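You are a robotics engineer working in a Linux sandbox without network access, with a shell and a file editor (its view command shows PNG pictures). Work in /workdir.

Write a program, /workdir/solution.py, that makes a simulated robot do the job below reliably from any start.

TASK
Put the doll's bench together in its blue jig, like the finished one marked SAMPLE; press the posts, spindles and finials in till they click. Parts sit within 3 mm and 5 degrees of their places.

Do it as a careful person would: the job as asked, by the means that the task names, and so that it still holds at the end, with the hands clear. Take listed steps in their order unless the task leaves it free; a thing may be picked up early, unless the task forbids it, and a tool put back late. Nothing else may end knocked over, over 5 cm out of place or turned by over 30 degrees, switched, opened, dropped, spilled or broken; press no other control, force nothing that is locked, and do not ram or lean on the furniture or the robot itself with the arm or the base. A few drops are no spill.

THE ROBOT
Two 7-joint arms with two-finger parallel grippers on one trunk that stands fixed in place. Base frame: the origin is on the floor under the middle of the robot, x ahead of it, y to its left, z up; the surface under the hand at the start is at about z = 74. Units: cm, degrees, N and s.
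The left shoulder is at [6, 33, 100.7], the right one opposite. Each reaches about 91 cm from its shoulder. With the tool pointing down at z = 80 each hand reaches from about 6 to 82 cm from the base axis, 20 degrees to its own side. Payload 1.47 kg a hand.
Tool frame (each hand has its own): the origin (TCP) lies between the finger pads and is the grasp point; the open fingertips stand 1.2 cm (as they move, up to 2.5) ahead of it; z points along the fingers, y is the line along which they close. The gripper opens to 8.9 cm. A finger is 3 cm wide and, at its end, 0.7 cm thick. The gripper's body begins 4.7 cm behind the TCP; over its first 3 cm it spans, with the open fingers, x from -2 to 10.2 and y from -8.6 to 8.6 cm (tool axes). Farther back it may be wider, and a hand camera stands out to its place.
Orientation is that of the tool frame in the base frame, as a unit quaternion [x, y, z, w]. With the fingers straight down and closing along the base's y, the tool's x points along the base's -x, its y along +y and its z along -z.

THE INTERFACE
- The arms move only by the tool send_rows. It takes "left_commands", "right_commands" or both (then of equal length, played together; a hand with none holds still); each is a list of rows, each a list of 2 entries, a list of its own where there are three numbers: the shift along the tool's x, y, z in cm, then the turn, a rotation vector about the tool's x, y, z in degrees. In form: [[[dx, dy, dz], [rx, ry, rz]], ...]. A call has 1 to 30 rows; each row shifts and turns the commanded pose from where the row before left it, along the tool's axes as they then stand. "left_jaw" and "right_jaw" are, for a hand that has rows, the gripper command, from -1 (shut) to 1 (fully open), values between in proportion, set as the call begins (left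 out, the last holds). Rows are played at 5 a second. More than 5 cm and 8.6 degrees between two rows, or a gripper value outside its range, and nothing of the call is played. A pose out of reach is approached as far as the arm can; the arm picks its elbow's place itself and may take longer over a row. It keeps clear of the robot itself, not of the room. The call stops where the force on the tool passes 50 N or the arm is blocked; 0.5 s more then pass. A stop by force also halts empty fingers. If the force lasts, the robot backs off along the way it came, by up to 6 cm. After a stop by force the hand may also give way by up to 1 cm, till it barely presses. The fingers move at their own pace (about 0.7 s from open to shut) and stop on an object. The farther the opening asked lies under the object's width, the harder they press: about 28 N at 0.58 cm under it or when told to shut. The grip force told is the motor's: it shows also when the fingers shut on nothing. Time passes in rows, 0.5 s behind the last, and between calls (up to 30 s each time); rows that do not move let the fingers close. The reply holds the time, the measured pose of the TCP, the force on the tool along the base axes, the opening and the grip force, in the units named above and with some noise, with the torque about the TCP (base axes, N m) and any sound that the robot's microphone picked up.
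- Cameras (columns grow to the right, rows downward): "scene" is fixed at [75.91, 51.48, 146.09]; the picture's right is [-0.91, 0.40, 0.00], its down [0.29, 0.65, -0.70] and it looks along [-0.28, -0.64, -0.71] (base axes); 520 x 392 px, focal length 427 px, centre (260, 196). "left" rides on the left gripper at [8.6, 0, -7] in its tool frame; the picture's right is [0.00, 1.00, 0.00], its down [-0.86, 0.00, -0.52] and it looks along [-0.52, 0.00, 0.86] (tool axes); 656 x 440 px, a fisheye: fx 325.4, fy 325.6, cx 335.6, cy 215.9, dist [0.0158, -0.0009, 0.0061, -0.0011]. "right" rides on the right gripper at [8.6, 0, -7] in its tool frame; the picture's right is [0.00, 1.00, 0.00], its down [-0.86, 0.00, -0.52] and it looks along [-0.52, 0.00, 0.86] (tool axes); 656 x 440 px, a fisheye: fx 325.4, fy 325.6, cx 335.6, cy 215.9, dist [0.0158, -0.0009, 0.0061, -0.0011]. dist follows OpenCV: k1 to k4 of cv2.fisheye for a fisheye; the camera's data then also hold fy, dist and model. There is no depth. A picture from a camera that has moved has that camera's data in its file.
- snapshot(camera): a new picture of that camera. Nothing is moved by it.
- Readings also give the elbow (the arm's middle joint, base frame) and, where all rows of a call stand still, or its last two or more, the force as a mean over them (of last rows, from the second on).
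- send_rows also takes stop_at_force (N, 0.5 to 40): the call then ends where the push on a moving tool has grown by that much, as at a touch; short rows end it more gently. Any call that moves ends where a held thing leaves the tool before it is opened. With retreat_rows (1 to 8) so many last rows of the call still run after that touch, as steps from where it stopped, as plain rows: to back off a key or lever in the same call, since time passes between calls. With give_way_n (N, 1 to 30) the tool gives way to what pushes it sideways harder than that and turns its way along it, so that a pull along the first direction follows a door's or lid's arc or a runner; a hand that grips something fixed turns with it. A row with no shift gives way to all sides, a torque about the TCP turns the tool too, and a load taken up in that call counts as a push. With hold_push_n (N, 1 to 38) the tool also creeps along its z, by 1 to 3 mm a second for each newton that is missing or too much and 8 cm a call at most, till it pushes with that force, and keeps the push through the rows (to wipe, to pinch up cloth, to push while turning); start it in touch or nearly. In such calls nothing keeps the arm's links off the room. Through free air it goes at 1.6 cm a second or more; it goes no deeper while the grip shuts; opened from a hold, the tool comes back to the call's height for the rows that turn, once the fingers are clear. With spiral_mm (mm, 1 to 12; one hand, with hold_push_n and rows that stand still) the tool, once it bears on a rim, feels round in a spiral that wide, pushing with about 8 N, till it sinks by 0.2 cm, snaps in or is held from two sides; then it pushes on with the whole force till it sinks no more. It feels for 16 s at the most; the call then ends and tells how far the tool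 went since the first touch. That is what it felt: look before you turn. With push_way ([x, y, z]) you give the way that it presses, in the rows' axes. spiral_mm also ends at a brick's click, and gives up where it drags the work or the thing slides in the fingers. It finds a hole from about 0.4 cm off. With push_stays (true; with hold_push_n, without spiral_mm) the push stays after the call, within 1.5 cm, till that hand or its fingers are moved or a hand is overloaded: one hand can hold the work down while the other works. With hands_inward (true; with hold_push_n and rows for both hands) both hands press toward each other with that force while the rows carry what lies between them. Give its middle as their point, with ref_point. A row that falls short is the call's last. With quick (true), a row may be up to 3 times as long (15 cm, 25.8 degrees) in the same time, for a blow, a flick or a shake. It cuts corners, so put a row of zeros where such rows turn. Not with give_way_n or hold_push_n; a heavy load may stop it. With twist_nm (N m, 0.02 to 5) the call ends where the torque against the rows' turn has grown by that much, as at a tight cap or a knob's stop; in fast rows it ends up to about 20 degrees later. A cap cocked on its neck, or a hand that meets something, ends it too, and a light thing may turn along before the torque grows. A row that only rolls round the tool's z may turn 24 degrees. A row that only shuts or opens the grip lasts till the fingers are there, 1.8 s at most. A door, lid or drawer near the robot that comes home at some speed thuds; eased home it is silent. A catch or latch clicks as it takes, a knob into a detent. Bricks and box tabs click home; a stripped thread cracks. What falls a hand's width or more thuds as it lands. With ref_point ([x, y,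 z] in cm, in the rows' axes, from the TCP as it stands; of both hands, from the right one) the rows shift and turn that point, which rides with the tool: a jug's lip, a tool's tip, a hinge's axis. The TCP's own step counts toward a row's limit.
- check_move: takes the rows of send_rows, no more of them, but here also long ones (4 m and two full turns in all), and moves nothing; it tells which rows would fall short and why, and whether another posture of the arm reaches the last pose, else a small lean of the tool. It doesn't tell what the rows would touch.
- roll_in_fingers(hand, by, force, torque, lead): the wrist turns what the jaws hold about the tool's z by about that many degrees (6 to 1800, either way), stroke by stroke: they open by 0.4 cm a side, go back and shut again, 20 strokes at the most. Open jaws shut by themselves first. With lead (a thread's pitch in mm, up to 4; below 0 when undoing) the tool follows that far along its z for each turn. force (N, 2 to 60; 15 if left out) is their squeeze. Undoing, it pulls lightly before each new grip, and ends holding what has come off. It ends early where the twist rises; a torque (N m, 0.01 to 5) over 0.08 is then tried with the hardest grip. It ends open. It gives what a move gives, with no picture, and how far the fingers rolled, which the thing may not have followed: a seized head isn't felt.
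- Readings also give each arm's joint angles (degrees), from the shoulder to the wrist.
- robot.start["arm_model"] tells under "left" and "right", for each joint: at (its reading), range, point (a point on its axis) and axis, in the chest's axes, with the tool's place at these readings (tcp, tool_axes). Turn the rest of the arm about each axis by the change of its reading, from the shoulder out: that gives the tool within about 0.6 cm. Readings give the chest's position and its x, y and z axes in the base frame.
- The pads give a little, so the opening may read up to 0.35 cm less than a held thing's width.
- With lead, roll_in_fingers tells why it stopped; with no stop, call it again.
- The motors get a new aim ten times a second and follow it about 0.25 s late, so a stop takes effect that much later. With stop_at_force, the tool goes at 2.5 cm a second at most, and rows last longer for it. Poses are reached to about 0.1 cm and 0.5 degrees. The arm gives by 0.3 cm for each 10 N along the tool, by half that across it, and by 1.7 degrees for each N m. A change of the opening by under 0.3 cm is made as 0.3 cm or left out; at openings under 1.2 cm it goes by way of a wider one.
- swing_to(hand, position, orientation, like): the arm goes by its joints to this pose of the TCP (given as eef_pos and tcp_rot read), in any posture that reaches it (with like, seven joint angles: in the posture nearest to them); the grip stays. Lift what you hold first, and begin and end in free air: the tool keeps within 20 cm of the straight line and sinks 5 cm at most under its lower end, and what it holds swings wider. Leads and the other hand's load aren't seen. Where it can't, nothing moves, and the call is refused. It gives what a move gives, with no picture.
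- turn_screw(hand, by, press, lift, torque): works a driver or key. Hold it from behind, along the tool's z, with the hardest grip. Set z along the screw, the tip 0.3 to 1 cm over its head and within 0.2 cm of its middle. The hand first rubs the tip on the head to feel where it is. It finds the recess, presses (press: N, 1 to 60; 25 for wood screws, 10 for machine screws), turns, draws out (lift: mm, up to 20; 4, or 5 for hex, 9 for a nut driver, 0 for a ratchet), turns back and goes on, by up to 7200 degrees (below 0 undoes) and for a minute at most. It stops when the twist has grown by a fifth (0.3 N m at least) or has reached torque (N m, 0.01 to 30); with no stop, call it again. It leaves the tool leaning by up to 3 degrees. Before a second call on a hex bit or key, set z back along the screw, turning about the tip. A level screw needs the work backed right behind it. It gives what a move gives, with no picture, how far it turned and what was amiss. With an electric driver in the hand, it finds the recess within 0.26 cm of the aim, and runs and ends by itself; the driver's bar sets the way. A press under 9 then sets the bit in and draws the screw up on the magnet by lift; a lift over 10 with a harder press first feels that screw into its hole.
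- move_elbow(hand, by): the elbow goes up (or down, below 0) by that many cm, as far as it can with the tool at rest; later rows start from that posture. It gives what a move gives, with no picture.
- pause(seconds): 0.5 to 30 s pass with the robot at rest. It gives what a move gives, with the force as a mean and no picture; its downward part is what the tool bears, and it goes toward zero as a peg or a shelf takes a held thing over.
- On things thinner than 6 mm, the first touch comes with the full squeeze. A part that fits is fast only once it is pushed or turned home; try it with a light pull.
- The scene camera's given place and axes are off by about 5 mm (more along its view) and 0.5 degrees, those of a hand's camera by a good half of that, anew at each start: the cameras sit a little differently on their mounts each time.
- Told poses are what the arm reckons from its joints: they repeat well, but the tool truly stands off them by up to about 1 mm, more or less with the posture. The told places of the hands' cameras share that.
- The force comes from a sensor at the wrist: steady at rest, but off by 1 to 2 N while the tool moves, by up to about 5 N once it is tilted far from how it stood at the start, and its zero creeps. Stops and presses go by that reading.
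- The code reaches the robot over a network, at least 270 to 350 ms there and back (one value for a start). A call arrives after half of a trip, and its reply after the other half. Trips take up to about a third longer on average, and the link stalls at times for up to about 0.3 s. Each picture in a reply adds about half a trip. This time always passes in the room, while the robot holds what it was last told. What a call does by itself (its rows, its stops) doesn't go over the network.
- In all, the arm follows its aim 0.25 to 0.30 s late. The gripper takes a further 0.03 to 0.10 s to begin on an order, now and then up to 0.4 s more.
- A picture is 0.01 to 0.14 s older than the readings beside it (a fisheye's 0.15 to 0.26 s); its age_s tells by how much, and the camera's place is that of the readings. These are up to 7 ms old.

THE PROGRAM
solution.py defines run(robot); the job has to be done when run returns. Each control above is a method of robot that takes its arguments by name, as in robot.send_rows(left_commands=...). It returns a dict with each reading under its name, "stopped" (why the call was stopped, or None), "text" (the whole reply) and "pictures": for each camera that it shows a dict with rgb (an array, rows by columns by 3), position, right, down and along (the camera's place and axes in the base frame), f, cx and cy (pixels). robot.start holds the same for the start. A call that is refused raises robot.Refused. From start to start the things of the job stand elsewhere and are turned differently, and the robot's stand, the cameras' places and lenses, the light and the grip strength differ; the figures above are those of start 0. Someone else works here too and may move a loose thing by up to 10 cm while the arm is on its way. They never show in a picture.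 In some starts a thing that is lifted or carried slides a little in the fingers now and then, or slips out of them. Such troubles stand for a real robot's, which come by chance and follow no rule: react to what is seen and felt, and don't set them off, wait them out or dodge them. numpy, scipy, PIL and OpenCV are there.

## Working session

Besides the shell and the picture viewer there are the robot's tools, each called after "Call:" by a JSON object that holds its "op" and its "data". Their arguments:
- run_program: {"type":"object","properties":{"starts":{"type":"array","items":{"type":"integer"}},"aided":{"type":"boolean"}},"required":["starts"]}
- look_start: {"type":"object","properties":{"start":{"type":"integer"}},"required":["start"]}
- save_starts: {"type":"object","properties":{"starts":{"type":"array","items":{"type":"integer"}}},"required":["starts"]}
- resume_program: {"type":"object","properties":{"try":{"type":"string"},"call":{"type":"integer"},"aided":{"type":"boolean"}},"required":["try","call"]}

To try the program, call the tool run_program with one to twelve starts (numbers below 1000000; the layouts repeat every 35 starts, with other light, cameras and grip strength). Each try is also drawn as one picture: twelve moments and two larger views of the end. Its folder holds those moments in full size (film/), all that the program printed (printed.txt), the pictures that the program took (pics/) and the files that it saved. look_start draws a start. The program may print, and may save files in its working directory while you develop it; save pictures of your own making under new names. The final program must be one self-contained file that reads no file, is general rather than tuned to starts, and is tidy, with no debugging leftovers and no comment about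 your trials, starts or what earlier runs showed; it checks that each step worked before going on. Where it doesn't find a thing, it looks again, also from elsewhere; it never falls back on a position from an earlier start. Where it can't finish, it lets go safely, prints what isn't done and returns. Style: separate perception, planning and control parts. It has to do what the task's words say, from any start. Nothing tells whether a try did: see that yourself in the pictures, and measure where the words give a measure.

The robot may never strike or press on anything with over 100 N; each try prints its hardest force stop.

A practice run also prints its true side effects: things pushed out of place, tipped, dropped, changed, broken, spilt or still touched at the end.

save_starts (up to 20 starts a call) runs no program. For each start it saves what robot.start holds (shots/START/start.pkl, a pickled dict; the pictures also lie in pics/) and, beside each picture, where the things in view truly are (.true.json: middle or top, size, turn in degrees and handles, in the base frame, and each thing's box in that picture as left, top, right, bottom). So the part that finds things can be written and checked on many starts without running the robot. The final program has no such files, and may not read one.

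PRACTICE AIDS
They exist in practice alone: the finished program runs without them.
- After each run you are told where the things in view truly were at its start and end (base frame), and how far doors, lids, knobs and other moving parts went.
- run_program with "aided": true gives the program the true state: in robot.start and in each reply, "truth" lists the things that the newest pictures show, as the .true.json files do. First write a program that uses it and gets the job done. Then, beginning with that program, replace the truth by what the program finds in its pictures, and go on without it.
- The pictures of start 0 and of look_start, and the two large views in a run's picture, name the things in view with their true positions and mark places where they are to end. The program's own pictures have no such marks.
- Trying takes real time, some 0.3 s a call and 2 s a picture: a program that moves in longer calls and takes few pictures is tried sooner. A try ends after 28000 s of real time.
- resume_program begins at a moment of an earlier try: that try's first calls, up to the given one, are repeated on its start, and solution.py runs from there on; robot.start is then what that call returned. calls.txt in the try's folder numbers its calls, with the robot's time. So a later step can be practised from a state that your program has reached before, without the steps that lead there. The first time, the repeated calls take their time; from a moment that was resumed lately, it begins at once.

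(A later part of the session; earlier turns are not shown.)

```bash
cd /workdir && cat src/c1_plan.py src/c2_grasp.py
```

```text
# ======================================================================================
# Planning
# ======================================================================================

WRIST_BACK, WRIST_OFFSET = 24.7, 7.6    # from the TCP back to the wrist, and across to joint 6
STRETCH = 63.9                          # longest usable span from shoulder to joint 6
ARM_RADIUS = 6.0
CAMERA_PLACE = np.array([8.6, 0, -7])   # in the tool frame
CAMERA_AXES = np.array([[0, 1, 0], [-0.86, 0, -0.52], [-0.52, 0, 0.86]]).T     # right, down, along
SIGHT = 24.0                            # angle from the tool's z at which the camera sees best
AZIMUTHS = np.arange(-180, 180, 15)
ROLL_LIMIT = 148.0                      # beyond this angle of joint 7 the arm throws its elbow


class Chain:
    """Kinematics of one arm, for many poses at once."""

    def __init__(self, model, chest, chest_axes):
        axes = np.array(chest_axes, float).T
        self.rest = np.radians(model["at"])
        self.low, self.high = np.radians(model["range"]).T + np.radians([[5], [-5]])
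        self.points = np.array(model["point"]) @ axes.T + chest
        self.axes = unit(np.array(model["axis"]) @ axes.T)
        self.tcp = axes @ model["tcp"] + chest
        self.tool = Rotation.from_matrix(axes @ np.array(model["tool_axes"]).T).as_matrix()
        self.shoulder = self.points[0]
        self.skews = [np.cross(np.eye(3), axis) for axis in self.axes]
        self.shunned = []   # tool poses at which something has just gone wrong

    def forward(self, joints):
        """TCP positions and rotations, and a point on and the direction of each joint's axis."""
        count = len(joints)
        rotation, offset = np.tile(np.eye(3), (count, 1, 1)), np.zeros((count, 3))
        points, axes = np.zeros((2, count, 7, 3))
        for j, skew in enumerate(self.skews):
            points[:, j] = rotation @ self.points[j] + offset
            axes[:, j] = rotation @ self.axes[j]
            angle = (joints[:, j] - self.rest[j])[:, None, None]
            rotation = rotation @ (np.eye(3) + np.sin(angle) * skew
                                   + (1 - np.cos(angle)) * (skew @ skew))
            offset = points[:, j] - rotation @ self.points[j]
        return rotation @ self.tcp + offset, rotation @ self.tool, points, axes

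    def descend(self, poses, joints, rounds, elbow_freedom=1.0):
        """Damped least squares from the given joints: the joints reached and the misses."""
        weight = np.array([1, 1, elbow_freedom, 1, 1, 1, 1])
        for _ in range(rounds):
            position, rotation, points, axes = self.forward(joints)
            twist = Rotation.from_matrix(poses[:, :3, :3] @ rotation.transpose(0, 2, 1))
            miss = np.hstack([(poses[:, :3, 3] - position) / 30, twist.as_rotvec()])
            slopes = np.concatenate([np.cross(axes, position[:, None] - points) / 30, axes], 2)
            slopes = slopes * weight[:, None]
            gram = slopes.transpose(0, 2, 1) @ slopes + 5e-4 * np.eye(6)
            step = (slopes @ np.linalg.solve(gram, miss[..., None]))[..., 0] * weight
            step *= np.minimum(1, 0.4 / np.maximum(np.abs(step).max(1, keepdims=True), 1e-9))
            joints = np.clip(joints + step, self.low, self.high)
        return joints, 30 * np.linalg.norm(miss, axis=1)

    def span(self, poses):
        """Shortest distance from the shoulder to joint 6 with the tool at these poses."""
        along = poses[..., :3, 2]
        to_shoulder = self.shoulder - poses[..., :3, 3] + WRIST_BACK * along
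        across = to_shoulder - (to_shoulder * along).sum(-1, keepdims=True) * along
        return np.linalg.norm(to_shoulder - WRIST_OFFSET * unit(across), axis=-1)

    def postures(self, poses):
        """An elbow-up posture for each pose and its strain (infinite where there is none)."""
        poses = np.asarray(poses)
        joints, strain = np.zeros((len(poses), 7)), np.full(len(poses), np.inf)
        span = self.span(poses)
        near = np.flatnonzero(span < STRETCH)
        if not len(near):
            return joints, strain
        wrist = poses[near, :3, 3] - WRIST_BACK * poses[near, :3, 2] - self.shoulder
        seeds = np.tile(np.radians([0, 20, 0, 100, 0, 50, 0]), (3, len(near), 1))
        seeds[..., 0] = np.arctan2(wrist[:, 1], wrist[:, 0]) * np.sign(self.axes[0, 2])
        seeds[..., 6] = np.radians([[-110], [0], [110]])
        found, miss = self.descend(np.tile(poses[near], (3, 1, 1)), seeds.reshape(-1, 7), 26, 0.3)
        size = np.degrees(np.abs(found))
        cost = (size[:, 6] / 150) ** 4 + (size[:, 4] / 110) ** 4 + (size[:, 2] / 40) ** 2
        cost += np.maximum(size[:, 3] - 145, 0) / 20
        cost[(miss > 0.3) | (size[:, 6] > ROLL_LIMIT) | (size[:, 4] > 130)] = np.inf
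        best = cost.reshape(3, -1).argmin(0) * len(near) + np.arange(len(near))
        joints[near] = found[best]
        strain[near] = cost[best] + (np.maximum(span[near] - 58, 0) / 5) ** 2
        return joints, strain

    def follows(self, joints, path, obstacles):
        """Whether the arm, starting from these joints, keeps to the path with its wrist in range."""
        postures = [joints]
        roll = max(abs(joints[6]) + 0.05, np.radians(ROLL_LIMIT + 6))
        for frame in path:
            (joints,), (miss,) = self.descend(frame[None], joints[None], 4)
            if miss > 0.3:
                (joints,), (miss,) = self.descend(frame[None], joints[None], 16)
            if miss > 0.8 or abs(joints[6]) > roll or abs(joints[4]) > np.radians(150):
                return False
            postures.append(joints)
        room = self.elbow_room(np.array(postures), obstacles)
        return room.min() >= min(room[0] - 0.5, 0)

    def elbow_room(self, joints, obstacles):
        """For each posture, how far the arm from the elbow to the wrist keeps off the obstacles."""
        points = self.forward(joints)[2]
        arm = points[:, 3:4] + (points[:, 5:6] - points[:, 3:4]) * np.linspace(0, 1, 6)[:, None]
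        return np.min([solid.distances(arm) for solid in obstacles], (0, 2)) - ARM_RADIUS

    def drawn_in(self, frame):
        """The pose, moved level towards the shoulder until it is within reach."""
        inward = unit((self.shoulder - frame[:3, 3]) * [1, 1, 0])
        for _ in range(6):
            frame = shifted(frame, inward * max(self.span(frame) - STRETCH + 0.3, 0))
        return frame


def box_skin(low, high, spacing, margin=0.0):
    """Points (x, y, z, margin) all over the faces of a box."""
    counts = [max(2, int(np.ceil((b - a) / spacing)) + 1) for a, b in zip(low, high)]
    index = np.indices(counts).reshape(3, -1).T
    index = index[((index == 0) | (index == np.array(counts) - 1)).any(1)]
    points = low + index / (np.array(counts) - 1) * np.subtract(high, low)
    return np.column_stack([points, np.full(len(points), margin)])


def fingertip(gap):
    """How far the fingertips stand ahead of the TCP at this opening."""
    return np.sqrt(5.5 ** 2 - (gap / 2 - 0.9) ** 2) - 3.0


def gripper_skin(gap):
    """Balls (x, y, z, radius) in the tool frame that cover the gripper and its camera."""
    tip, pad = fingertip(gap), gap / 2
    knuckle = np.linspace([0, pad + 1.0, tip - 4.6, 1.0],
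                          [0, 5.2 + 0.35 * gap, -4.3 - 0.3 * gap, 1.1], 5)
    finger = np.vstack([box_skin([-1.55, pad, tip - 1.0], [1.55, pad + 0.75, tip], 0.65),
                        box_skin([-1.55, pad, tip - 5.0], [1.55, pad + 1.5, tip - 1.0], 0.8),
                        knuckle + [0.6, 0, 0, 0], knuckle - [0.6, 0, 0, 0]])
    return np.vstack([finger, finger * [1, -1, 1, 1],
                      box_skin([-1.6, -4.6, -10], [2.7, 4.6, -5.5], 1.3, 1.0),
                      box_skin([-2.3, -3.6, -16], [2.3, 3.6, -10], 2.2, 1.9),
                      [[-4.3, y, z, 2.0] for y in (-1, 1) for z in (-9.3, -11.8)],
                      [[9.6, 0, -8.5, 2.7], [6.5, 0, -10.8, 1.6]],
                      [[0, 0, -18, 5.6], [0, 0, -22, 5.6], [0, 0, -26, 6.5]]])


def part_skin(shape, hold):
    """Balls in the tool frame that cover a held part."""
    if isinstance(shape, Block):
        balls = box_skin(-shape.half, shape.half, 1.2)
    else:
        heights = np.arange(0.3, shape.length, 0.5)
        balls = np.column_stack([heights[:, None] * Z, shape.radius_at(heights)])
    return np.column_stack([place(inverse(hold), balls[:, :3]), balls[:, 3]])


def finger_solids(tool, gap):
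    """Boxes round the fingers and the gripper's body, for telling what they hide."""
    tip, solids = fingertip(gap), [Solid(tool @ pose([0, 0, -7.5]), np.array([3.4, 6.0, 3.0]))]
    for side in (-1, 1):
        for middle, half in (([0, gap / 2 + 0.45, tip - 2.5], [1.6, 0.45, 2.55]),
                             ([0, gap / 2 + 0.85, tip - 3.0], [1.6, 0.75, 2.05]),
                             ([0, gap / 2 + 3.0, tip - 5.6], [1.7, 2.9, 1.7])):
            solids.append(Solid(tool @ pose(np.multiply(middle, [1, side, 1])), np.array(half)))
    return solids


def gripper_solids(tool, gap):
    """What a gripper, its camera and the wrist take up."""
    return [Solid.capsule(*place(tool, [-WRIST_BACK * Z, -16 * Z]), ARM_RADIUS),
            Solid.capsule(*place(tool, [[9.6, 0, -8.5], [5, 0, -11]]), 2.7), *finger_solids(tool, gap)]


def arm_solids(chain, joints, tool, gap):
    """What an arm and its gripper take up."""
    corners = [*chain.forward(joints[None])[2][0, [1, 3, 5]], place(tool, -WRIST_BACK * Z)]
    return [Solid.capsule(a, b, ARM_RADIUS) for a, b in zip(corners, corners[1:])] + gripper_solids(tool, gap)


def clearances(poses, skin, obstacles):
    """For each tool pose, the least distance from the balls of the skin to any obstacle, up to 3."""
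    def placed(frames, points):
        return points @ frames[:, :3, :3].transpose(0, 2, 1) + frames[:, None, :3, 3]

    poses = np.asarray(poses)
    least = np.full(len(poses), 3.0)
    cells, owners = np.unique(skin[:, :3] // 6, axis=0, return_inverse=True)
    clusters = [skin[owners.ravel() == k] for k in range(len(cells))]
    middles = np.array([balls[:, :3].mean(0) for balls in clusters])
    sizes = [(np.linalg.norm(balls[:, :3] - middle, axis=1) + balls[:, 3]).max()
             for balls, middle in zip(clusters, middles)]
    middles = placed(poses, middles)
    for solid in obstacles:
        near = solid.distances(middles) - sizes < least[:, None]
        for k in np.flatnonzero(near.any(0)):
            which, balls = near[:, k], clusters[k]
            room = solid.distances(placed(poses[which], balls[:, :3])) - balls[:, 3]
            least[which] = np.minimum(least[which], room.min(1))
    return least


def rate(chain, poses, skin, obstacles, least=0.2, rises=(0.0,)):
    """What each tool pose costs in strain and tight fit; infinite where it can't be taken.

    The poses must also be open to the arm when raised by each of the rises.
    """
    poses = np.asarray(poses)
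    costs = np.zeros(len(poses))
    for frame in chain.shunned:
        costs += 2 * (norm(poses[:, :3, 3] - frame[:3, 3]) < 7) * (turn_angles(poses, frame) < 25)
    raised = [poses + (pose(Z * rise) - pose()) for rise in rises]
    for frames in raised:
        costs[chain.span(frames) >= STRETCH] = np.inf
    for frames in raised:
        live = np.flatnonzero(np.isfinite(costs))
        room = clearances(frames[live], skin, obstacles)
        costs[live] += np.where(room >= least, 0.5 / (np.maximum(room, 0) + 0.2), np.inf) / len(rises)
    for frames in raised[:1] + raised[1:][-1:]:
        live = np.flatnonzero(np.isfinite(costs))
        joints, strain = chain.postures(frames[live])
        strain[chain.elbow_room(joints, obstacles) < 1.5] = np.inf
        costs[live] += strain / min(len(rises), 2)
    return costs


def cheapest(costs, count):
    """Indices of the lowest finite costs."""
    return [k for k in np.argsort(costs)[:count] if np.isfinite(costs[k])]


def viewpoints(target, tilts, distances):
    """Tool poses whose camera sees the target, from all round at these tilts from plumb."""
    poses = []
    for azimuth, tilt, reach in product(AZIMUTHS, tilts, distances):
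        eye = target - reach * pointing(azimuth, tilt)[:, 2]
        for rotation in (pointing(azimuth, tilt - SIGHT), pointing(azimuth + 180, -tilt - SIGHT)):
            poses.append(pose(eye - rotation @ CAMERA_PLACE, rotation))
    return np.array(poses)


def sight_lines(poses, points):
    """For each tool pose: its camera's place, and the rays from there to each of the points."""
    eyes = (poses[:, :3, :3] @ CAMERA_PLACE + poses[:, :3, 3])[:, None]
    return eyes, points - eyes


def in_sight(poses, gap, points, blockers, backdrops=()):
    """For each tool pose, the share of the points that its camera has in the picture and in the open.

    Points in line with one of the backdrops would not stand out, and don't count.
    """
    eyes, rays = sight_lines(poses, points)
    local = rays @ poses[:, :3, :3]
    seen = (np.abs(unit(local) @ CAMERA_AXES - Z) < [0.75, 0.52, 0.6]).all(-1)
    for solid in finger_solids(pose(), gap):
        seen &= ~solid.hides(CAMERA_PLACE, CAMERA_PLACE + local)
    for solid in blockers:
        seen &= ~solid.hides(eyes, points)
    for solid in backdrops:
        seen &= ~solid.hides(eyes, points + 12 * unit(rays))
    return seen.mean(1)


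def wrist_turns(start, goal, count):
    """The two ways of turning the tool from one rotation to another, the shorter first."""
    tilts, spins = [], []
    for rotation in (start, goal):
        tilt = turn_onto(-Z, rotation[:, 2])
        tilts.append(turn_vector(tilt))
        spins.append(bearing(-(tilt.T @ rotation)[:, 0]))
    short = (spins[1] - spins[0] + 180) % 360 - 180
    for spin in (short, short - np.copysign(360, short)):
        steps = max(count, int((abs(spin) + np.linalg.norm(tilts[1] - tilts[0])) / 7.5) + 1)
        yield [turn(tilts[0] + (tilts[1] - tilts[0]) * t) @ pointing(spins[0] + spin * t)
               for t in np.arange(steps + 1) / steps]


def routes(chain, start, goal):
    """Paths from start to goal: straight, then over the top, then backing out and in as well."""
    count = int(distance(start, goal)[0] / 4) + 1
    turns = list(wrist_turns(start[:3, :3], goal[:3, :3], count))
    for backs, rotations in product(((0, 0), (12, 0), (0, 12), (12, 12)), turns):
        out, into = (shifted(end, -back * end[:3, 2] * [1, 1, 0]) for end, back in zip((start, goal), backs))
        if any(back and end[2, 2] < -0.9 for end, back in zip((start, goal), backs)):
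            continue
        top = max(start[2, 3], goal[2, 3])
        for first, last in [(start[2, 3], goal[2, 3])] + [(top + up,) * 2 for up in (0, 3, 6, 10, 15, 21)]:
            line = np.linspace([*out[:2, 3], first], [*into[:2, 3], last], len(rotations))
            path = [start]
            for corner in [out, *(chain.drawn_in(pose(*p)) for p in zip(line, rotations)), into, goal]:
                if max(distance(path[-1], corner)) > 1e-3:
                    path += between(path[-1], corner)
            yield path


def find_route(chain, joints, start, goal, skin, obstacles):
    """Poses that lead from start to goal clear of the obstacles, or None."""
    ends = clearances([start, goal], skin, obstacles)
    for path in routes(chain, start, goal) if ends[1] > 0 else ():
        fine = np.array([start] + [p for a, b in zip(path, path[1:]) for p in between(a, b, 1.5, 4)])
        moved = np.transpose([np.linalg.norm(fine[:, :3, 3] - end[:3, 3], axis=1)
                              + turn_angles(fine, end) / 10 for end in (start, goal)])
        wanted = np.minimum((ends - 0.15 + 0.12 * np.maximum(moved - 4, 0)).min(1), 2.0)
        if (clearances(fine, skin, obstacles) >= wanted).all() and chain.follows(joints, path[1:], obstacles):
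            return path[1:]
    return None
# ======================================================================================
# Planning: where the parts go, and how to hold them
# ======================================================================================

APPROACH = 3.5      # height from which a hand comes down on a part
HOVER = 2.0         # height over its hole at which a part arrives
MEETING_PLACES = np.array([[50.0, 0, 104], [60.0, 0, 104]])     # where parts change hands
ENTRY = 0.35        # how deep a peg has to be in its hole before it is let go


@dataclass(eq=False)
class Spot:
    """A part's place in the jig's frame, and how deep it goes in."""
    shape: object
    frame: np.ndarray
    depth: float
    base: tuple             # the shapes by which the place is told
    clicks: bool = False

    def frames(self, bench):
        """The poses in which the part fits."""
        spins = {SEAT: [0], RAIL: [0, 180]}.get(self.shape, AZIMUTHS)
        return np.array([bench @ self.frame @ pose(rotation=turn(Z * spin)) for spin in spins])

    def nearest(self, bench, frame):
        """The pose in which the part fits with the least turn from the one that it has."""
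        if isinstance(self.shape, Block):
            return min(self.frames(bench), key=lambda own: distance(own, frame)[1])
        return pose(place(bench, self.frame[:3, 3]),
                    turn_onto(frame[:3, 2], bench[:3, 2]) @ frame[:3, :3])

    def mating_points(self):
        """Where, in the part's frame, it first meets what it goes into or onto."""
        if isinstance(self.shape, Lathe):
            return np.zeros((1, 3))
        return self.shape.bottom[[0, -1]] * [1, 1, 0] - Z * self.shape.half[2]


BACK = (SEAT, POST, SPINDLE, RAIL)
STAGES = {
    LEG: [Spot(LEG, pose([x, y, -1.35]), 3.05, (JIG,)) for x, y in LEG_SPOTS],
    SEAT: [Spot(SEAT, pose([0, 0, 7.3]), 1.05, (JIG, LEG))],
    POST: [Spot(POST, pose([x, 1.9, 7.05]), 1.05, BACK, True) for x, _ in BACK_SPOTS[::6]],
    SPINDLE: [Spot(SPINDLE, pose([x, 1.9, 7.05]), 1.05, BACK, True) for x, _ in BACK_SPOTS[1:6]],
    RAIL: [Spot(RAIL, pose([0, 1.9, 16.4]), 0.85, BACK)],
    FINIAL: [Spot(FINIAL, pose([x, 1.9, 16.9]), 0.8, BACK[1:], True) for x, _ in BACK_SPOTS[::6]],
}
SPOTS = [spot for spots in STAGES.values() for spot in spots]


class Grip(NamedTuple):
    hold: np.ndarray    # the tool's pose in the part's frame
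    width: float        # where the fingers meet the part
    opening: float      # with which they come and go
    cost: float


def grip_width(shape):
    if isinstance(shape, Block):
        return 2 * shape.half[1]
    return 2 * shape.radius_at(shape.length - np.linspace(0.5, 2.6, 22)).max()


def lie_of(part):
    """How a part lies, or would lie: (rotation, length, width, height)."""
    if isinstance(part.shape, Lathe):
        return part.shape.lies()[0]
    return max(part.shape.lies(), key=lambda lie: lie[0][2] @ part.frame[2, :3])


def pick_frames(part):
    """The frames of a part that are alike, as far as holding it goes."""
    if isinstance(part.shape, Block):
        return part.frame[None]
    if stands(part):
        return np.array([part.frame @ pose(rotation=turn(Z * spin)) for spin in AZIMUTHS])
    axis = part.frame[:3, 2]
    return pose(part.frame[:3, 3], axes_from(np.cross(Z, axis), axis))[None]


def floor_hold(shape, lie, anchor, rotation, opening, lift=0.1, inset=1.1):
    """The hold on a lying part that has the lowest fingertip corner just above the floor.

    The anchor, which comes between the pads near that corner, and the tool's rotation are given
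    with x along the part, z up and the origin in its middle.
    """
    up = rotation[2]
    corner = [-1.55 * np.sign(up[0]), -(opening / 2 + 0.75) * np.sign(up[1]), fingertip(opening)]
    at = X * -inset * np.clip(4 * up[0], -1, 1)
    at[2] = (anchor[2] + up @ (corner - at) + lie[3] / 2 - lift) / up[2]
    return pose(shape.middle, lie[0].T) @ pose(anchor - rotation @ at, rotation)


def working_grips(shape, standing=False):
    """Grips in which a part can be put in its place, if it stands or lies the right way up."""
    width, lie = grip_width(shape), shape.lies()[0]
    opening = width + 1.2
    if standing:
        leans = {25: 0, 10: 0.1, 40: 0.6, -10: 0.4, -25: 0.8, -40: 1.3, -55: 1.8, -70: 2.4}
        return [Grip(pose(Z * max(shape.length - 1.3, 2.3), pointing(0, lean)) @ pose(-1.5 * Z),
                     width, opening, cost) for lean, cost in leans.items()]
    if isinstance(shape, Block):
        options = [(off, lean, lie[3] - bite, 0.0, abs(off) / 6 + abs(lean) / 40 + 1 / bite)
                   for off, lean in product((0, -2, 2, -4, 4), (0, -15, 15, -30, 30, -42, 42))
                   for bite in ((1.2, 0.9, 0.6) if shape is SEAT else (2.2,))]
    elif shape is FINIAL:
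        options = [(off, lean, 0.1, 0.0, (lean / 8) ** 2)
                   for off, lean in ((1.0, 0), (0.8, -8), (0.7, -12), (0.9, 8))]
    else:
        options = [(2.9, lean, 0.1, 1.1, 1 + abs(lean + 30) / 30) for lean in (0, -15, -30, -45)]
    return [Grip(floor_hold(shape, lie, X * off, rotation, opening, lift, inset), width, opening, cost)
            for off, lean, lift, inset, cost in options
            for rotation in (pointing(0, lean), pointing(180, -lean))]


def carrying_grips(part):
    """Grips that are good enough for moving a part to a handier place."""
    shape, lie, grips = part.shape, lie_of(part), []
    if stands(part):
        return working_grips(shape, True)
    _, length, across, height = lie
    offs = [0.0] if shape is FINIAL else length * np.array([0, -0.15, 0.15, -0.36, 0.36])
    skews = range(-90, 90, 15) if shape is FINIAL else [0]
    lifts = np.arange(0.1, height - 1.0, 0.6) if isinstance(shape, Block) else [0.1]
    tilts, leans = range(-40, 41, 5), range(-45, 46, 15)
    for off, skew, lift, tilt, lean in product(offs, skews, lifts, tilts, leans):
        rotation = turn(Z * skew) @ turn(X * tilt) @ pointing(0, lean)
        cosine, sine = np.cos(np.radians(tilt)), abs(np.sin(np.radians(tilt)))
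        if isinstance(shape, Block):
            unreached = lift + 1.05 * sine
            width, top = across * cosine + (height - unreached) * sine, height
        else:
            width = across + (length - across) * abs(np.sin(np.radians(skew)))
            unreached, top = 0.0, across * (1 + sine) / 2
        opening = round(4 * (width + (0.7 if tilt else 1.2))) / 4
        bite = top - lift - (opening / 2 + 0.75 + width / 2) * sine
        cost = 0.6 / max(bite, 0.01) + abs(skew) / 45 + abs(lean) / 40
        cost += length / 4 - abs(off) / 2 if overturned(part) else abs(off) * across / 12
        if bite > 0.25:
            grips += [Grip(floor_hold(shape, lie, X * off + Z * unreached / 2, own, opening, lift),
                           width, opening, cost + abs(tilt) / 15)
                      for own in (rotation, rotation @ turn(Z * 180))]
    return grips


def backed(tool):
    """The pose from which a hand reaches for a part that the other one holds out."""
    return tool @ pose(-5 * Z)


def grip_costs(chain, frames, grips, obstacles, rises):
    """For each grip (rows) on a part in each of the frames (columns), what the tool's pose costs."""
    costs = np.zeros((len(grips), len(frames)))
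    for opening in {grip.opening for grip in grips}:
        rows = [k for k, grip in enumerate(grips) if grip.opening == opening]
        poses = frames[None] @ np.array([grips[k].hold for k in rows])[:, None]
        costs[rows] = rate(chain, poses.reshape(-1, 4, 4), gripper_skin(opening), obstacles,
                           0.2, rises).reshape(len(rows), -1)
    return costs
```

```bash
cd /workdir && cat src/c3_scene.py src/d_ctl.py
```

```text
class Pickup(NamedTuple):
    cost: float
    hand: object = None
    part: Guess = None
    grip: Grip = None
    tool: np.ndarray = None
    spot: Spot = None       # None if the part is only to be moved

    def __bool__(self):
        return bool(np.isfinite(self.cost))


@dataclass
class Scene:
    """All that is known about the table."""
    bench: np.ndarray = None    # the jig's frame
    room: Room = None
    loose: list = field(default_factory=list)
    placed: list = field(default_factory=list)
    clicked: list = field(default_factory=list)
    doubtful: Spot = None       # counted as placed, but yet to be looked at

    def assembly(self, shapes=(JIG, *STAGES), without=None):
        """The jig and the parts in it, or those of them that have one of the shapes."""
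        members = [(JIG, pose())] + [(spot.shape, spot.frame) for spot in self.placed if spot is not without]
        return Group([member for member in members if member[0] in shapes])

    def open_spots(self, shape):
        return [spot for spot in STAGES[shape] if spot not in self.placed]

    def next_spot(self, shape):
        """The spot whose turn it is, if it is one for this shape."""
        spot = next(spot for spot in SPOTS if spot not in self.placed)
        return spot if spot.shape is shape else None

    def unplace(self, spot):
        self.placed, self.clicked = ([own for own in spots if own is not spot] for spots in (self.placed, self.clicked))
        self.doubtful = None

    def unpressed(self):
        return [spot for spot in self.placed if spot.clicks and spot not in self.clicked]

    def things(self, without=None):
        loose = [solid for part in self.loose if part is not without for solid in part.solids(0.15)]
        return self.assembly().solids(self.bench) + loose

    def obstacles(self, without=None, sunk=0.0):
        return self.room.solids(sunk) + self.things(without)

    def forecast(self, shape):
        """The scene as it will be when parts of this shape have their turn."""
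        earlier = list(STAGES)[:list(STAGES).index(shape)]
        return replace(self, loose=[part for part in self.loose if part.shape not in earlier],
                       placed=[spot for spot in SPOTS if spot.shape in earlier or spot in self.placed])


def place_costs(scene, hand, spot, grips):
    """For each grip (rows) and each way in which the part fits (columns), the cost of placing it."""
    short = spot.depth - ENTRY if spot.shape is FINIAL else 0.0
    return grip_costs(hand.chain, spot.frames(scene.bench), grips, scene.obstacles(),
                      (short, spot.depth + HOVER))


def pick_costs(scene, hand, part, grips):
    obstacles = scene.obstacles(part, 0.25) + ([] if part.shape is FINIAL else part.solids())
    return grip_costs(hand.chain, pick_frames(part), grips, obstacles, (0, 1.2, APPROACH))


def cheapest_pickup(hand, part, grips, costs, spot=None):
    costs = costs + np.array([grip.cost for grip in grips])[:, None]
    row, column = np.unravel_index(costs.argmin(), costs.shape)
    return Pickup(costs.min(), hand, part, grips[row], pick_frames(part)[column] @ grips[row].hold, spot)


def direct_pickup(scene, hands, parts, spots):
    """The best way to take one of the parts straight to the hardest of the spots."""
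    best = {spot: Pickup(np.inf) for spot in spots}
    for hand, standing in product(hands, {stands(part) for part in parts}):
        grips = working_grips(spots[0].shape, standing)
        usable = [part for part in parts if stands(part) == standing
                  and not overturned(part)]
        picks = [pick_costs(scene, hand, part, grips) for part in usable]
        for spot in spots if np.isfinite(picks).any() else ():
            places = place_costs(scene, hand, spot, grips).min(1, keepdims=True)
            options = [cheapest_pickup(hand, part, grips, costs + places, spot)
                       for part, costs in zip(usable, picks)]
            best[spot] = min(best[spot], *options, key=lambda pickup: pickup.cost)
    return max(filter(None, best.values()), key=lambda pickup: pickup.cost, default=Pickup(np.inf))


def moving_pickup(scene, hands, parts):
    """The best way to take one of the parts up at all."""
    options = [Pickup(np.inf)]
    for hand, part in product(hands, parts):
        grips = carrying_grips(part)
        options.append(cheapest_pickup(hand, part, grips, pick_costs(scene, hand, part, grips)))
    return min(options, key=lambda pickup: pickup.cost)


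def early_pickup(scene, hands, current):
    """A part that has to be moved before its turn, because the growing bench would hem it in."""
    for part in scene.loose:
        if part.shape is not current and not stands(part):
            future = scene.forecast(part.shape)
            if not direct_pickup(future, hands, [part], scene.open_spots(part.shape)):
                now = moving_pickup(scene, hands, [part])
                if now.cost < moving_pickup(future, hands, [part]).cost - 0.5:
                    return now
    return Pickup(np.inf)


def resting_frames(scene, shape, lie):
    """Poses in which a part would lie free and flat in front of the robot."""
    rotation, length, width, height = lie
    corner = np.array([length / 2 + 1.5, width / 2 + 2.5, 0])
    around, frames = box_skin(-corner, corner, 1.2), []
    for x, y, yaw in product(range(38, 67, 4), range(-36, 37, 6), range(0, 360, 45)):
        frame = pose([x, y, 0], turn(Z * yaw))
        floor = scene.room.floor(place(frame, around[:, :3]))
        if np.ptp(floor) == 0:
            frames.append(shifted(frame, Z * (floor[0] + height / 2)))
    free = clearances(frames, around, scene.room.racks + scene.things()) > 1.5
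    return np.array(frames)[free] @ pose(rotation @ -shape.middle, rotation)


def follow_up_costs(scene, hands, shape, frames):
    """What it would cost to take a part from each of these resting poses to its place."""
    best, grips = np.full(len(frames), np.inf), working_grips(shape)
    for hand in hands:
        places = np.min([place_costs(scene, hand, spot, grips).min(1)
                         for spot in scene.open_spots(shape)], 0) + [grip.cost for grip in grips]
        for k in cheapest(places, 6):
            costs = grip_costs(hand.chain, frames, [grips[k]], scene.obstacles(sunk=0.25), (0, APPROACH))
            best = np.minimum(best, places[k] + costs[0])
    return best


def put_down_poses(scene, hand):
    """Where to lay down what the hand holds: tool poses, their costs and the part's frames."""
    shape, grip, lie = hand.load.shape, hand.load.grip, hand.load.lie
    frames = resting_frames(scene, shape, lie)
    later = np.minimum(follow_up_costs(scene.forecast(shape), (hand, hand.other), shape, frames), 20)
    later += norm(frames[:, :2, 3] - MEETING_PLACES[0, :2]) / 50
    spins = [0] if isinstance(shape, Block) else [0, 180]
    options = list(product(np.argsort(later, kind="stable")[:150], spins, (0.0, 0.5, 1.0, 1.5)))
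    held = np.array([shifted(frames[k], Z * drop) @ pose(rotation=turn(Z * spin))
                     for k, spin, drop in options])
    costs = grip_costs(hand.chain, held, [grip], scene.obstacles(sunk=0.25), (0, APPROACH))[0]
    costs += [later[k] + 6 * drop for k, _, drop in options]
    return held @ grip.hold, costs, [frames[k] for k, _, _ in options]


def poking_poses(scene, hand, points, leans, edge, obstacles=()):
    """Tool poses with the middle or the lower edge of the shut fingertips on the points, and costs."""
    options = list(product(points, leans, AZIMUTHS))
    poses = np.array([pose(point, pointing(azimuth, lean))
                      @ pose([-1.55 * edge * np.sign(lean), 0, -fingertip(0)])
                      for point, lean, azimuth in options])
    costs = rate(hand.chain, poses, gripper_skin(0), scene.obstacles(), 0.2, (0.8, HOVER))
    if obstacles:
        costs[clearances(poses, gripper_skin(0), obstacles) < 1.5] = np.inf
    return poses, costs + [(lean / (30 if edge else 12)) ** 2 for _, lean, _ in options]


def pressing_plans(scene, hands, spot):
    """Ways (cost, hand, its pose, the other hand's pose or None) to press a part in, best first.

    A push beyond the legs would tip the bench, so the other hand then holds down its far end.
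    """
    top = place(scene.bench @ spot.frame, Z * (spot.shape.length + 0.2))
    x = spot.frame[0, 3]
    y, z = (1.9, 17.7) if spot.shape is FINIAL else (-0.8, 8.1)
    rests = place(scene.bench, [[-np.sign(x) * off, y, z] for off in (4, 6.5)])
    plans = []
    for hand in hands:
        poses, costs = poking_poses(scene, hand, [top], range(-30, 31, 10), False)
        if abs(x) < LEG_SPOTS[-1][0]:
            plans += [(costs[k], hand, poses[k], None) for k in cheapest(costs, 3)]
            continue
        away = unit(top - rests[0])
        for k in cheapest(costs + poses[:, :3, 2] @ away - poses[:, :3, 0] @ away / 2, 5):
            arm = arm_solids(hand.chain, hand.chain.postures(poses[[k]])[0][0], poses[k], 0)
            holds, more = poking_poses(scene, hand.other, rests, range(-45, 46, 15), True, arm)
            plans += [(costs[k] + more[n], hand, poses[k], holds[n]) for n in cheapest(more, 1)]
    return sorted(plans, key=lambda plan: plan[0])


def sight_costs(scene, spot, part, poses, gap, blockers):
    """For each tool pose, how badly its camera would see a part go into its spot, and the bench."""
    heights = np.linspace(0.2, part.solids()[0].half[2], 4)
    points = place(part.frame, np.vstack([spot.mating_points() + Z * height for height in heights]))
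    marks = np.vstack([place(solid.frame, box_skin(-solid.half - 0.2, solid.half + 0.2, 4)[:, :3])
                       for solid in scene.assembly({JIG, SEAT, RAIL} & set(spot.base)).solids(scene.bench)])
    row = Group([(other.shape, other.frame) for other in scene.placed if other.frame[2, 3] == spot.frame[2, 3]])
    blockers = blockers + scene.things()
    return (5 * (1 - in_sight(poses, gap, points, blockers, row.solids(scene.bench, 0.6)))
            + 0.6 / (0.15 + in_sight(poses, gap, marks, blockers + part.solids())))


def hand_over_plans(scene, hand):
    """Ways (cost, the load's frame, grip) in which the other hand can take the load, best first."""
    shape, hold, taker, obstacles = hand.load.shape, hand.load.grip.hold, hand.other, scene.obstacles()
    turns = product(range(0, 360, 30), range(-90, 91, 30), range(0, 360, 30))
    rotations = [turn(Z * yaw) @ turn(Y * pitch) @ turn(X * roll) for yaw, pitch, roll in turns]
    frames = np.array([pose(middle - rotation @ shape.middle, rotation)
                       for middle, rotation in product(MEETING_PLACES, rotations)])
    frames = frames[(frames @ hold)[:, 2, 2] < 0.1]
    giving = rate(hand.chain, frames @ hold, hand.skin(), obstacles, 2.0)
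    frames, giving = frames[np.isfinite(giving)], giving[np.isfinite(giving)]
    grips = [grip for grip in working_grips(shape) if clearances(
        [grip.hold, backed(grip.hold)], gripper_skin(grip.opening + 1.5), gripper_solids(hold, hand.gap + 2)).min() > 1]
    if not grips or not len(frames):
        return []
    later = np.min([place_costs(scene.forecast(shape), taker, spot, grips).min(1)
                    for spot in scene.open_spots(shape)], 0).clip(0, 10) + [grip.cost for grip in grips]
    plans = []
    for k in cheapest(later, 8):
        tools, skin = frames @ grips[k].hold, gripper_skin(grips[k].opening)
        costs = later[k] + giving + rate(taker.chain, tools, skin, obstacles, 2.0) + 2 * tools[:, 2, 2]
        for n in cheapest(costs, 3):
            arm = arm_solids(hand.chain, hand.chain.postures([frames[n] @ hold])[0][0], frames[n] @ hold, hand.gap)
            if np.isfinite(rate(taker.chain, [tools[n], backed(tools[n])], skin, arm, 0.8)).all():
                plans.append((costs[n], frames[n], grips[k]))
    return sorted(plans, key=lambda plan: plan[0])
# ======================================================================================
# Control
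# ======================================================================================

FULL_OPENING = 8.9
STILL = [[0.0, 0.0, 0.0], [0.0, 0.0, 0.0]]


class Setback(Exception):
    """A step did not work out, and may be tried again after a new look."""


class Load(NamedTuple):
    """What a hand holds."""
    shape: object
    grip: Grip
    lie: tuple          # how it is to lie, should it be put down
    origin: np.ndarray  # where it stood, if it did
    spot: Spot          # None if it is only being moved

    @property
    def overturned(self):
        return overturned(Guess(self.shape, pose(rotation=self.lie[0])))


class Hand:
    """One arm with its gripper and camera."""

    def __init__(self, robot, side):
        start = robot.start
        self.robot, self.side = robot, side
        self.chain = Chain(start["arm_model"][side], np.array(start["chest position"]),
                           start["chest axes"])
        self.camera = Camera()
        self.other = None           # the other hand
        self.load = None
        self.clicked = False
        self.outward = np.sign(self.chain.shoulder[1])
        self.rest = pose(self.chain.shoulder + [50, 22 * self.outward, 0], pointing(150 * self.outward))
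        self._read(start)
        self.aim = self.pose        # the commanded pose, from which the next row counts

    def _read(self, reply):
        def reading(name):
            return np.array(reply[f"{self.side}_{name}"], float)
        self.pose = pose(reading("eef_pos"), Rotation.from_quat(reading("tcp_rot")).as_matrix())
        self.joints = np.radians(reading("joint angles"))
        self.gap = float(reading("finger_gap"))
        self.force = reading("contact_force")
        self.clicked |= any(sound in str(reply.get("heard")) for sound in ("snap", "click"))

    def _send(self, path, gap, options):
        """Plays at most 30 poses as rows; returns why the call was stopped, or None."""
        frames = [self.aim] + path
        steps = [inverse(a) @ b for a, b in zip(frames, path)]
        rows = [[s[:3, 3].round(5).tolist(), turn_vector(s[:3, :3]).round(5).tolist()] for s in steps]
        if gap is not None:
            options = {**options, f"{self.side}_jaw": float(np.clip(2 * gap / FULL_OPENING - 1, -1, 1))}
        reply = self.robot.send_rows(**{f"{self.side}_commands": rows}, **options)
        self._read(reply)
        stopped = reply["stopped"]
        self.aim = path[-1]
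        if stopped and "row's line" in stopped:
            fine = [p for a, b in zip(frames, path) for p in [a] + between(a, b, 0.02)]
            self.aim = min(fine, key=lambda p: np.linalg.norm(p[:3, 3] - self.pose[:3, 3]))
        elif stopped:
            self.aim = self.pose
        TRACE(self, reply, path, options)
        if self.load and ("held thing left" in str(stopped) or self.gap < 0.45):
            name, self.load = self.load.shape.name, None
            raise Setback(f"the {name} slipped out of the fingers")
        return stopped

    def play(self, path, gap=None, **options):
        for first in range(0, len(path), 30):
            stopped = self._send(path[first:first + 30], gap, options)
            if stopped:
                return stopped
        return None

    def is_at(self, frame, leeway=1.0):
        return (np.array(distance(self.pose, frame)) < np.array([0.35, 1.3]) * leeway).all()

    def go(self, path):
        """Follows a path through free air and makes sure of having arrived."""
        goal = path[-1]
        stopped = self.play(path + [goal])
        if not stopped and not self.is_at(goal):
            stopped = self.play([goal] * 3)
        if not stopped and not self.is_at(goal) and self.is_at(goal, 6):
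            self.aim = self.pose
            stopped = self.play(between(self.pose, goal, 1.0) + [goal] * 2)
        if stopped:
            raise Setback(f"the {self.side} hand was stopped: {stopped}")
        if not self.is_at(goal, 1.5):
            self.aim = self.pose
            raise Setback(f"the {self.side} hand fell short of its aim")

    def line(self, goal, step=4.5):
        self.go(between(self.aim, goal, step))

    def touch(self, goal, force, step=0.4):
        """Moves straight to the goal, but no farther than to a touch; True if it touched."""
        return bool(self.play(between(self.aim, goal, step), stop_at_force=force))

    def rise(self, height):
        self.line(shifted(self.aim, Z * height), 1.2)

    def settle(self, goal, points):
        """Comes down to the goal, again and again till the points (tool frame) are truly there."""
        aim = goal
        for _ in range(5):
            above = shifted(aim, 1.2 * Z)
            if self.play(between(self.aim, above, 1.0, 4) + between(above, aim, 0.25) + [aim]):
                raise Setback(f"the {self.side} hand met something")
            misses = (place(goal, points) - place(self.pose, points)) * [1, 1, 0]
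            if np.linalg.norm(misses, axis=1).max() < 0.045:
                break
            aim = shifted(aim, misses.mean(0))
            if len(points) > 1:
                aim[:3, :3] = goal[:3, :3] @ self.pose[:3, :3].T @ aim[:3, :3]

    def push(self, most):
        """Pushes straight down by steps, till something clicks or the force has grown by so much."""
        tip = fingertip(0) * Z
        spot, unloaded = place(self.pose, tip), self.force[2]
        for _ in range(16):
            drift = (place(self.pose, tip) - spot) * [1, 1, 0]
            goal = shifted(self.aim, -0.45 * Z - np.clip(0.7 * drift, -0.15, 0.15))
            stopped = self.play(between(self.aim, goal, 0.25) + [goal] * 2)
            NOTE("push", self.force - Z * unloaded, place(self.pose, tip) - spot, self.clicked)
            if stopped or self.clicked or self.force[2] - unloaded > most or place(self.pose, tip)[2] < spot[2] - 0.9:
                break

    def bear_down(self, force):
        """Pushes downward with this force until the hand is moved again."""
        self.play([self.aim] * 8, hold_push_n=force, push_way=(-self.aim[2, :3]).tolist(), push_stays=True)
        self.aim = self.pose

    def grip(self, gap):
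        if gap == 0 or abs(gap - self.gap) > 0.3:
            self.play([self.aim], gap)

    def prepare(self, gap, obstacles):
        """Sets the opening of the empty fingers, at the rest if they have no room for that here."""
        swept = np.vstack([gripper_skin(opening) for opening in np.linspace(self.gap, gap, 6)])
        if abs(gap - self.gap) > 0.3 and clearances([self.pose], swept, obstacles + self.other.solids()) < 0.5:
            self.park(obstacles)
        self.grip(gap)

    def take(self, load):
        """Shuts the fingers on a part, and makes sure by their gap that they have it."""
        self.grip(0)
        if not min(load.grip.width, grip_width(load.shape)) - 0.4 < self.gap < load.grip.width + 0.4:
            self.grip(load.grip.opening)
            raise Setback(f"the fingers did not shut on the {load.shape.name} as they should")
        self.load = load

    def release(self):
        opening, self.load = self.load.grip.opening, None
        self.play([self.aim], opening + 0.2)

    def held(self):
        """Where the load is taken to be."""
        return Guess(self.load.shape, self.pose @ inverse(self.load.grip.hold))

    def look(self):
        """A new picture from this hand's camera."""
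        picture = self.robot.snapshot(camera=self.side)["pictures"][self.side]
        view = View(picture, self.camera, finger_solids(self.pose, self.gap) + self.other.solids(False))
        KEEP(self, picture, view)
        return view

    def swing(self, goal, joints):
        """Goes to the pose by the joints, into the posture nearest to the given one."""
        self._read(self.robot.swing_to(
            hand=self.side, position=goal[:3, 3].tolist(), like=np.degrees(joints).tolist(),
            orientation=Rotation.from_matrix(goal[:3, :3]).as_quat().tolist()))
        self.aim = goal if self.is_at(goal) else self.pose

    def solids(self, with_load=True):
        load = self.held().solids() if self.load and with_load else []
        return arm_solids(self.chain, self.joints, self.pose, self.gap) + load

    def skin(self):
        load = [part_skin(self.load.shape, self.load.grip.hold)] if self.load else []
        return np.vstack([gripper_skin(self.gap), *load])

    def visit(self, poses, costs, obstacles):
        """Goes to the cheapest of the poses to which there is a way; returns its index, or None."""
        for k in cheapest(costs, 4):
            path = find_route(self.chain, self.joints, self.aim, poses[k], self.skin(),
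                              obstacles + self.other.solids())
            if path is not None:
                self.go(path or [poses[k]])
                return k
        return None

    def travel(self, goal, obstacles):
        """Goes to the pose round the obstacles and the other arm, if need be by way of its rest."""
        if self.visit([goal], [0], obstacles) is None:
            self.park(obstacles)
            if self.visit([goal], [0], obstacles) is None:
                raise Setback(f"no way was found for the {self.side} hand")

    def park(self, obstacles):
        """Goes to rest beside the work, with the elbow up and the wrist unwound."""
        joints = self.chain.postures([self.rest])[0][0]
        if not self.is_at(self.rest, 3) and self.visit([self.rest], [0], obstacles) is None:
            aside = [self.chain.drawn_in(pose(self.rest[:3, 3] + [x, 0, 6], self.aim[:3, :3])) for x in (0, -12)]
            if self.visit(aside, [0, 1], obstacles) is None:
                raise Setback(f"the {self.side} hand found no way back")
        if not self.is_at(self.rest, 3) or np.abs(self.joints - joints).max() > np.radians(40):
            self.swing(self.rest, joints)
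```

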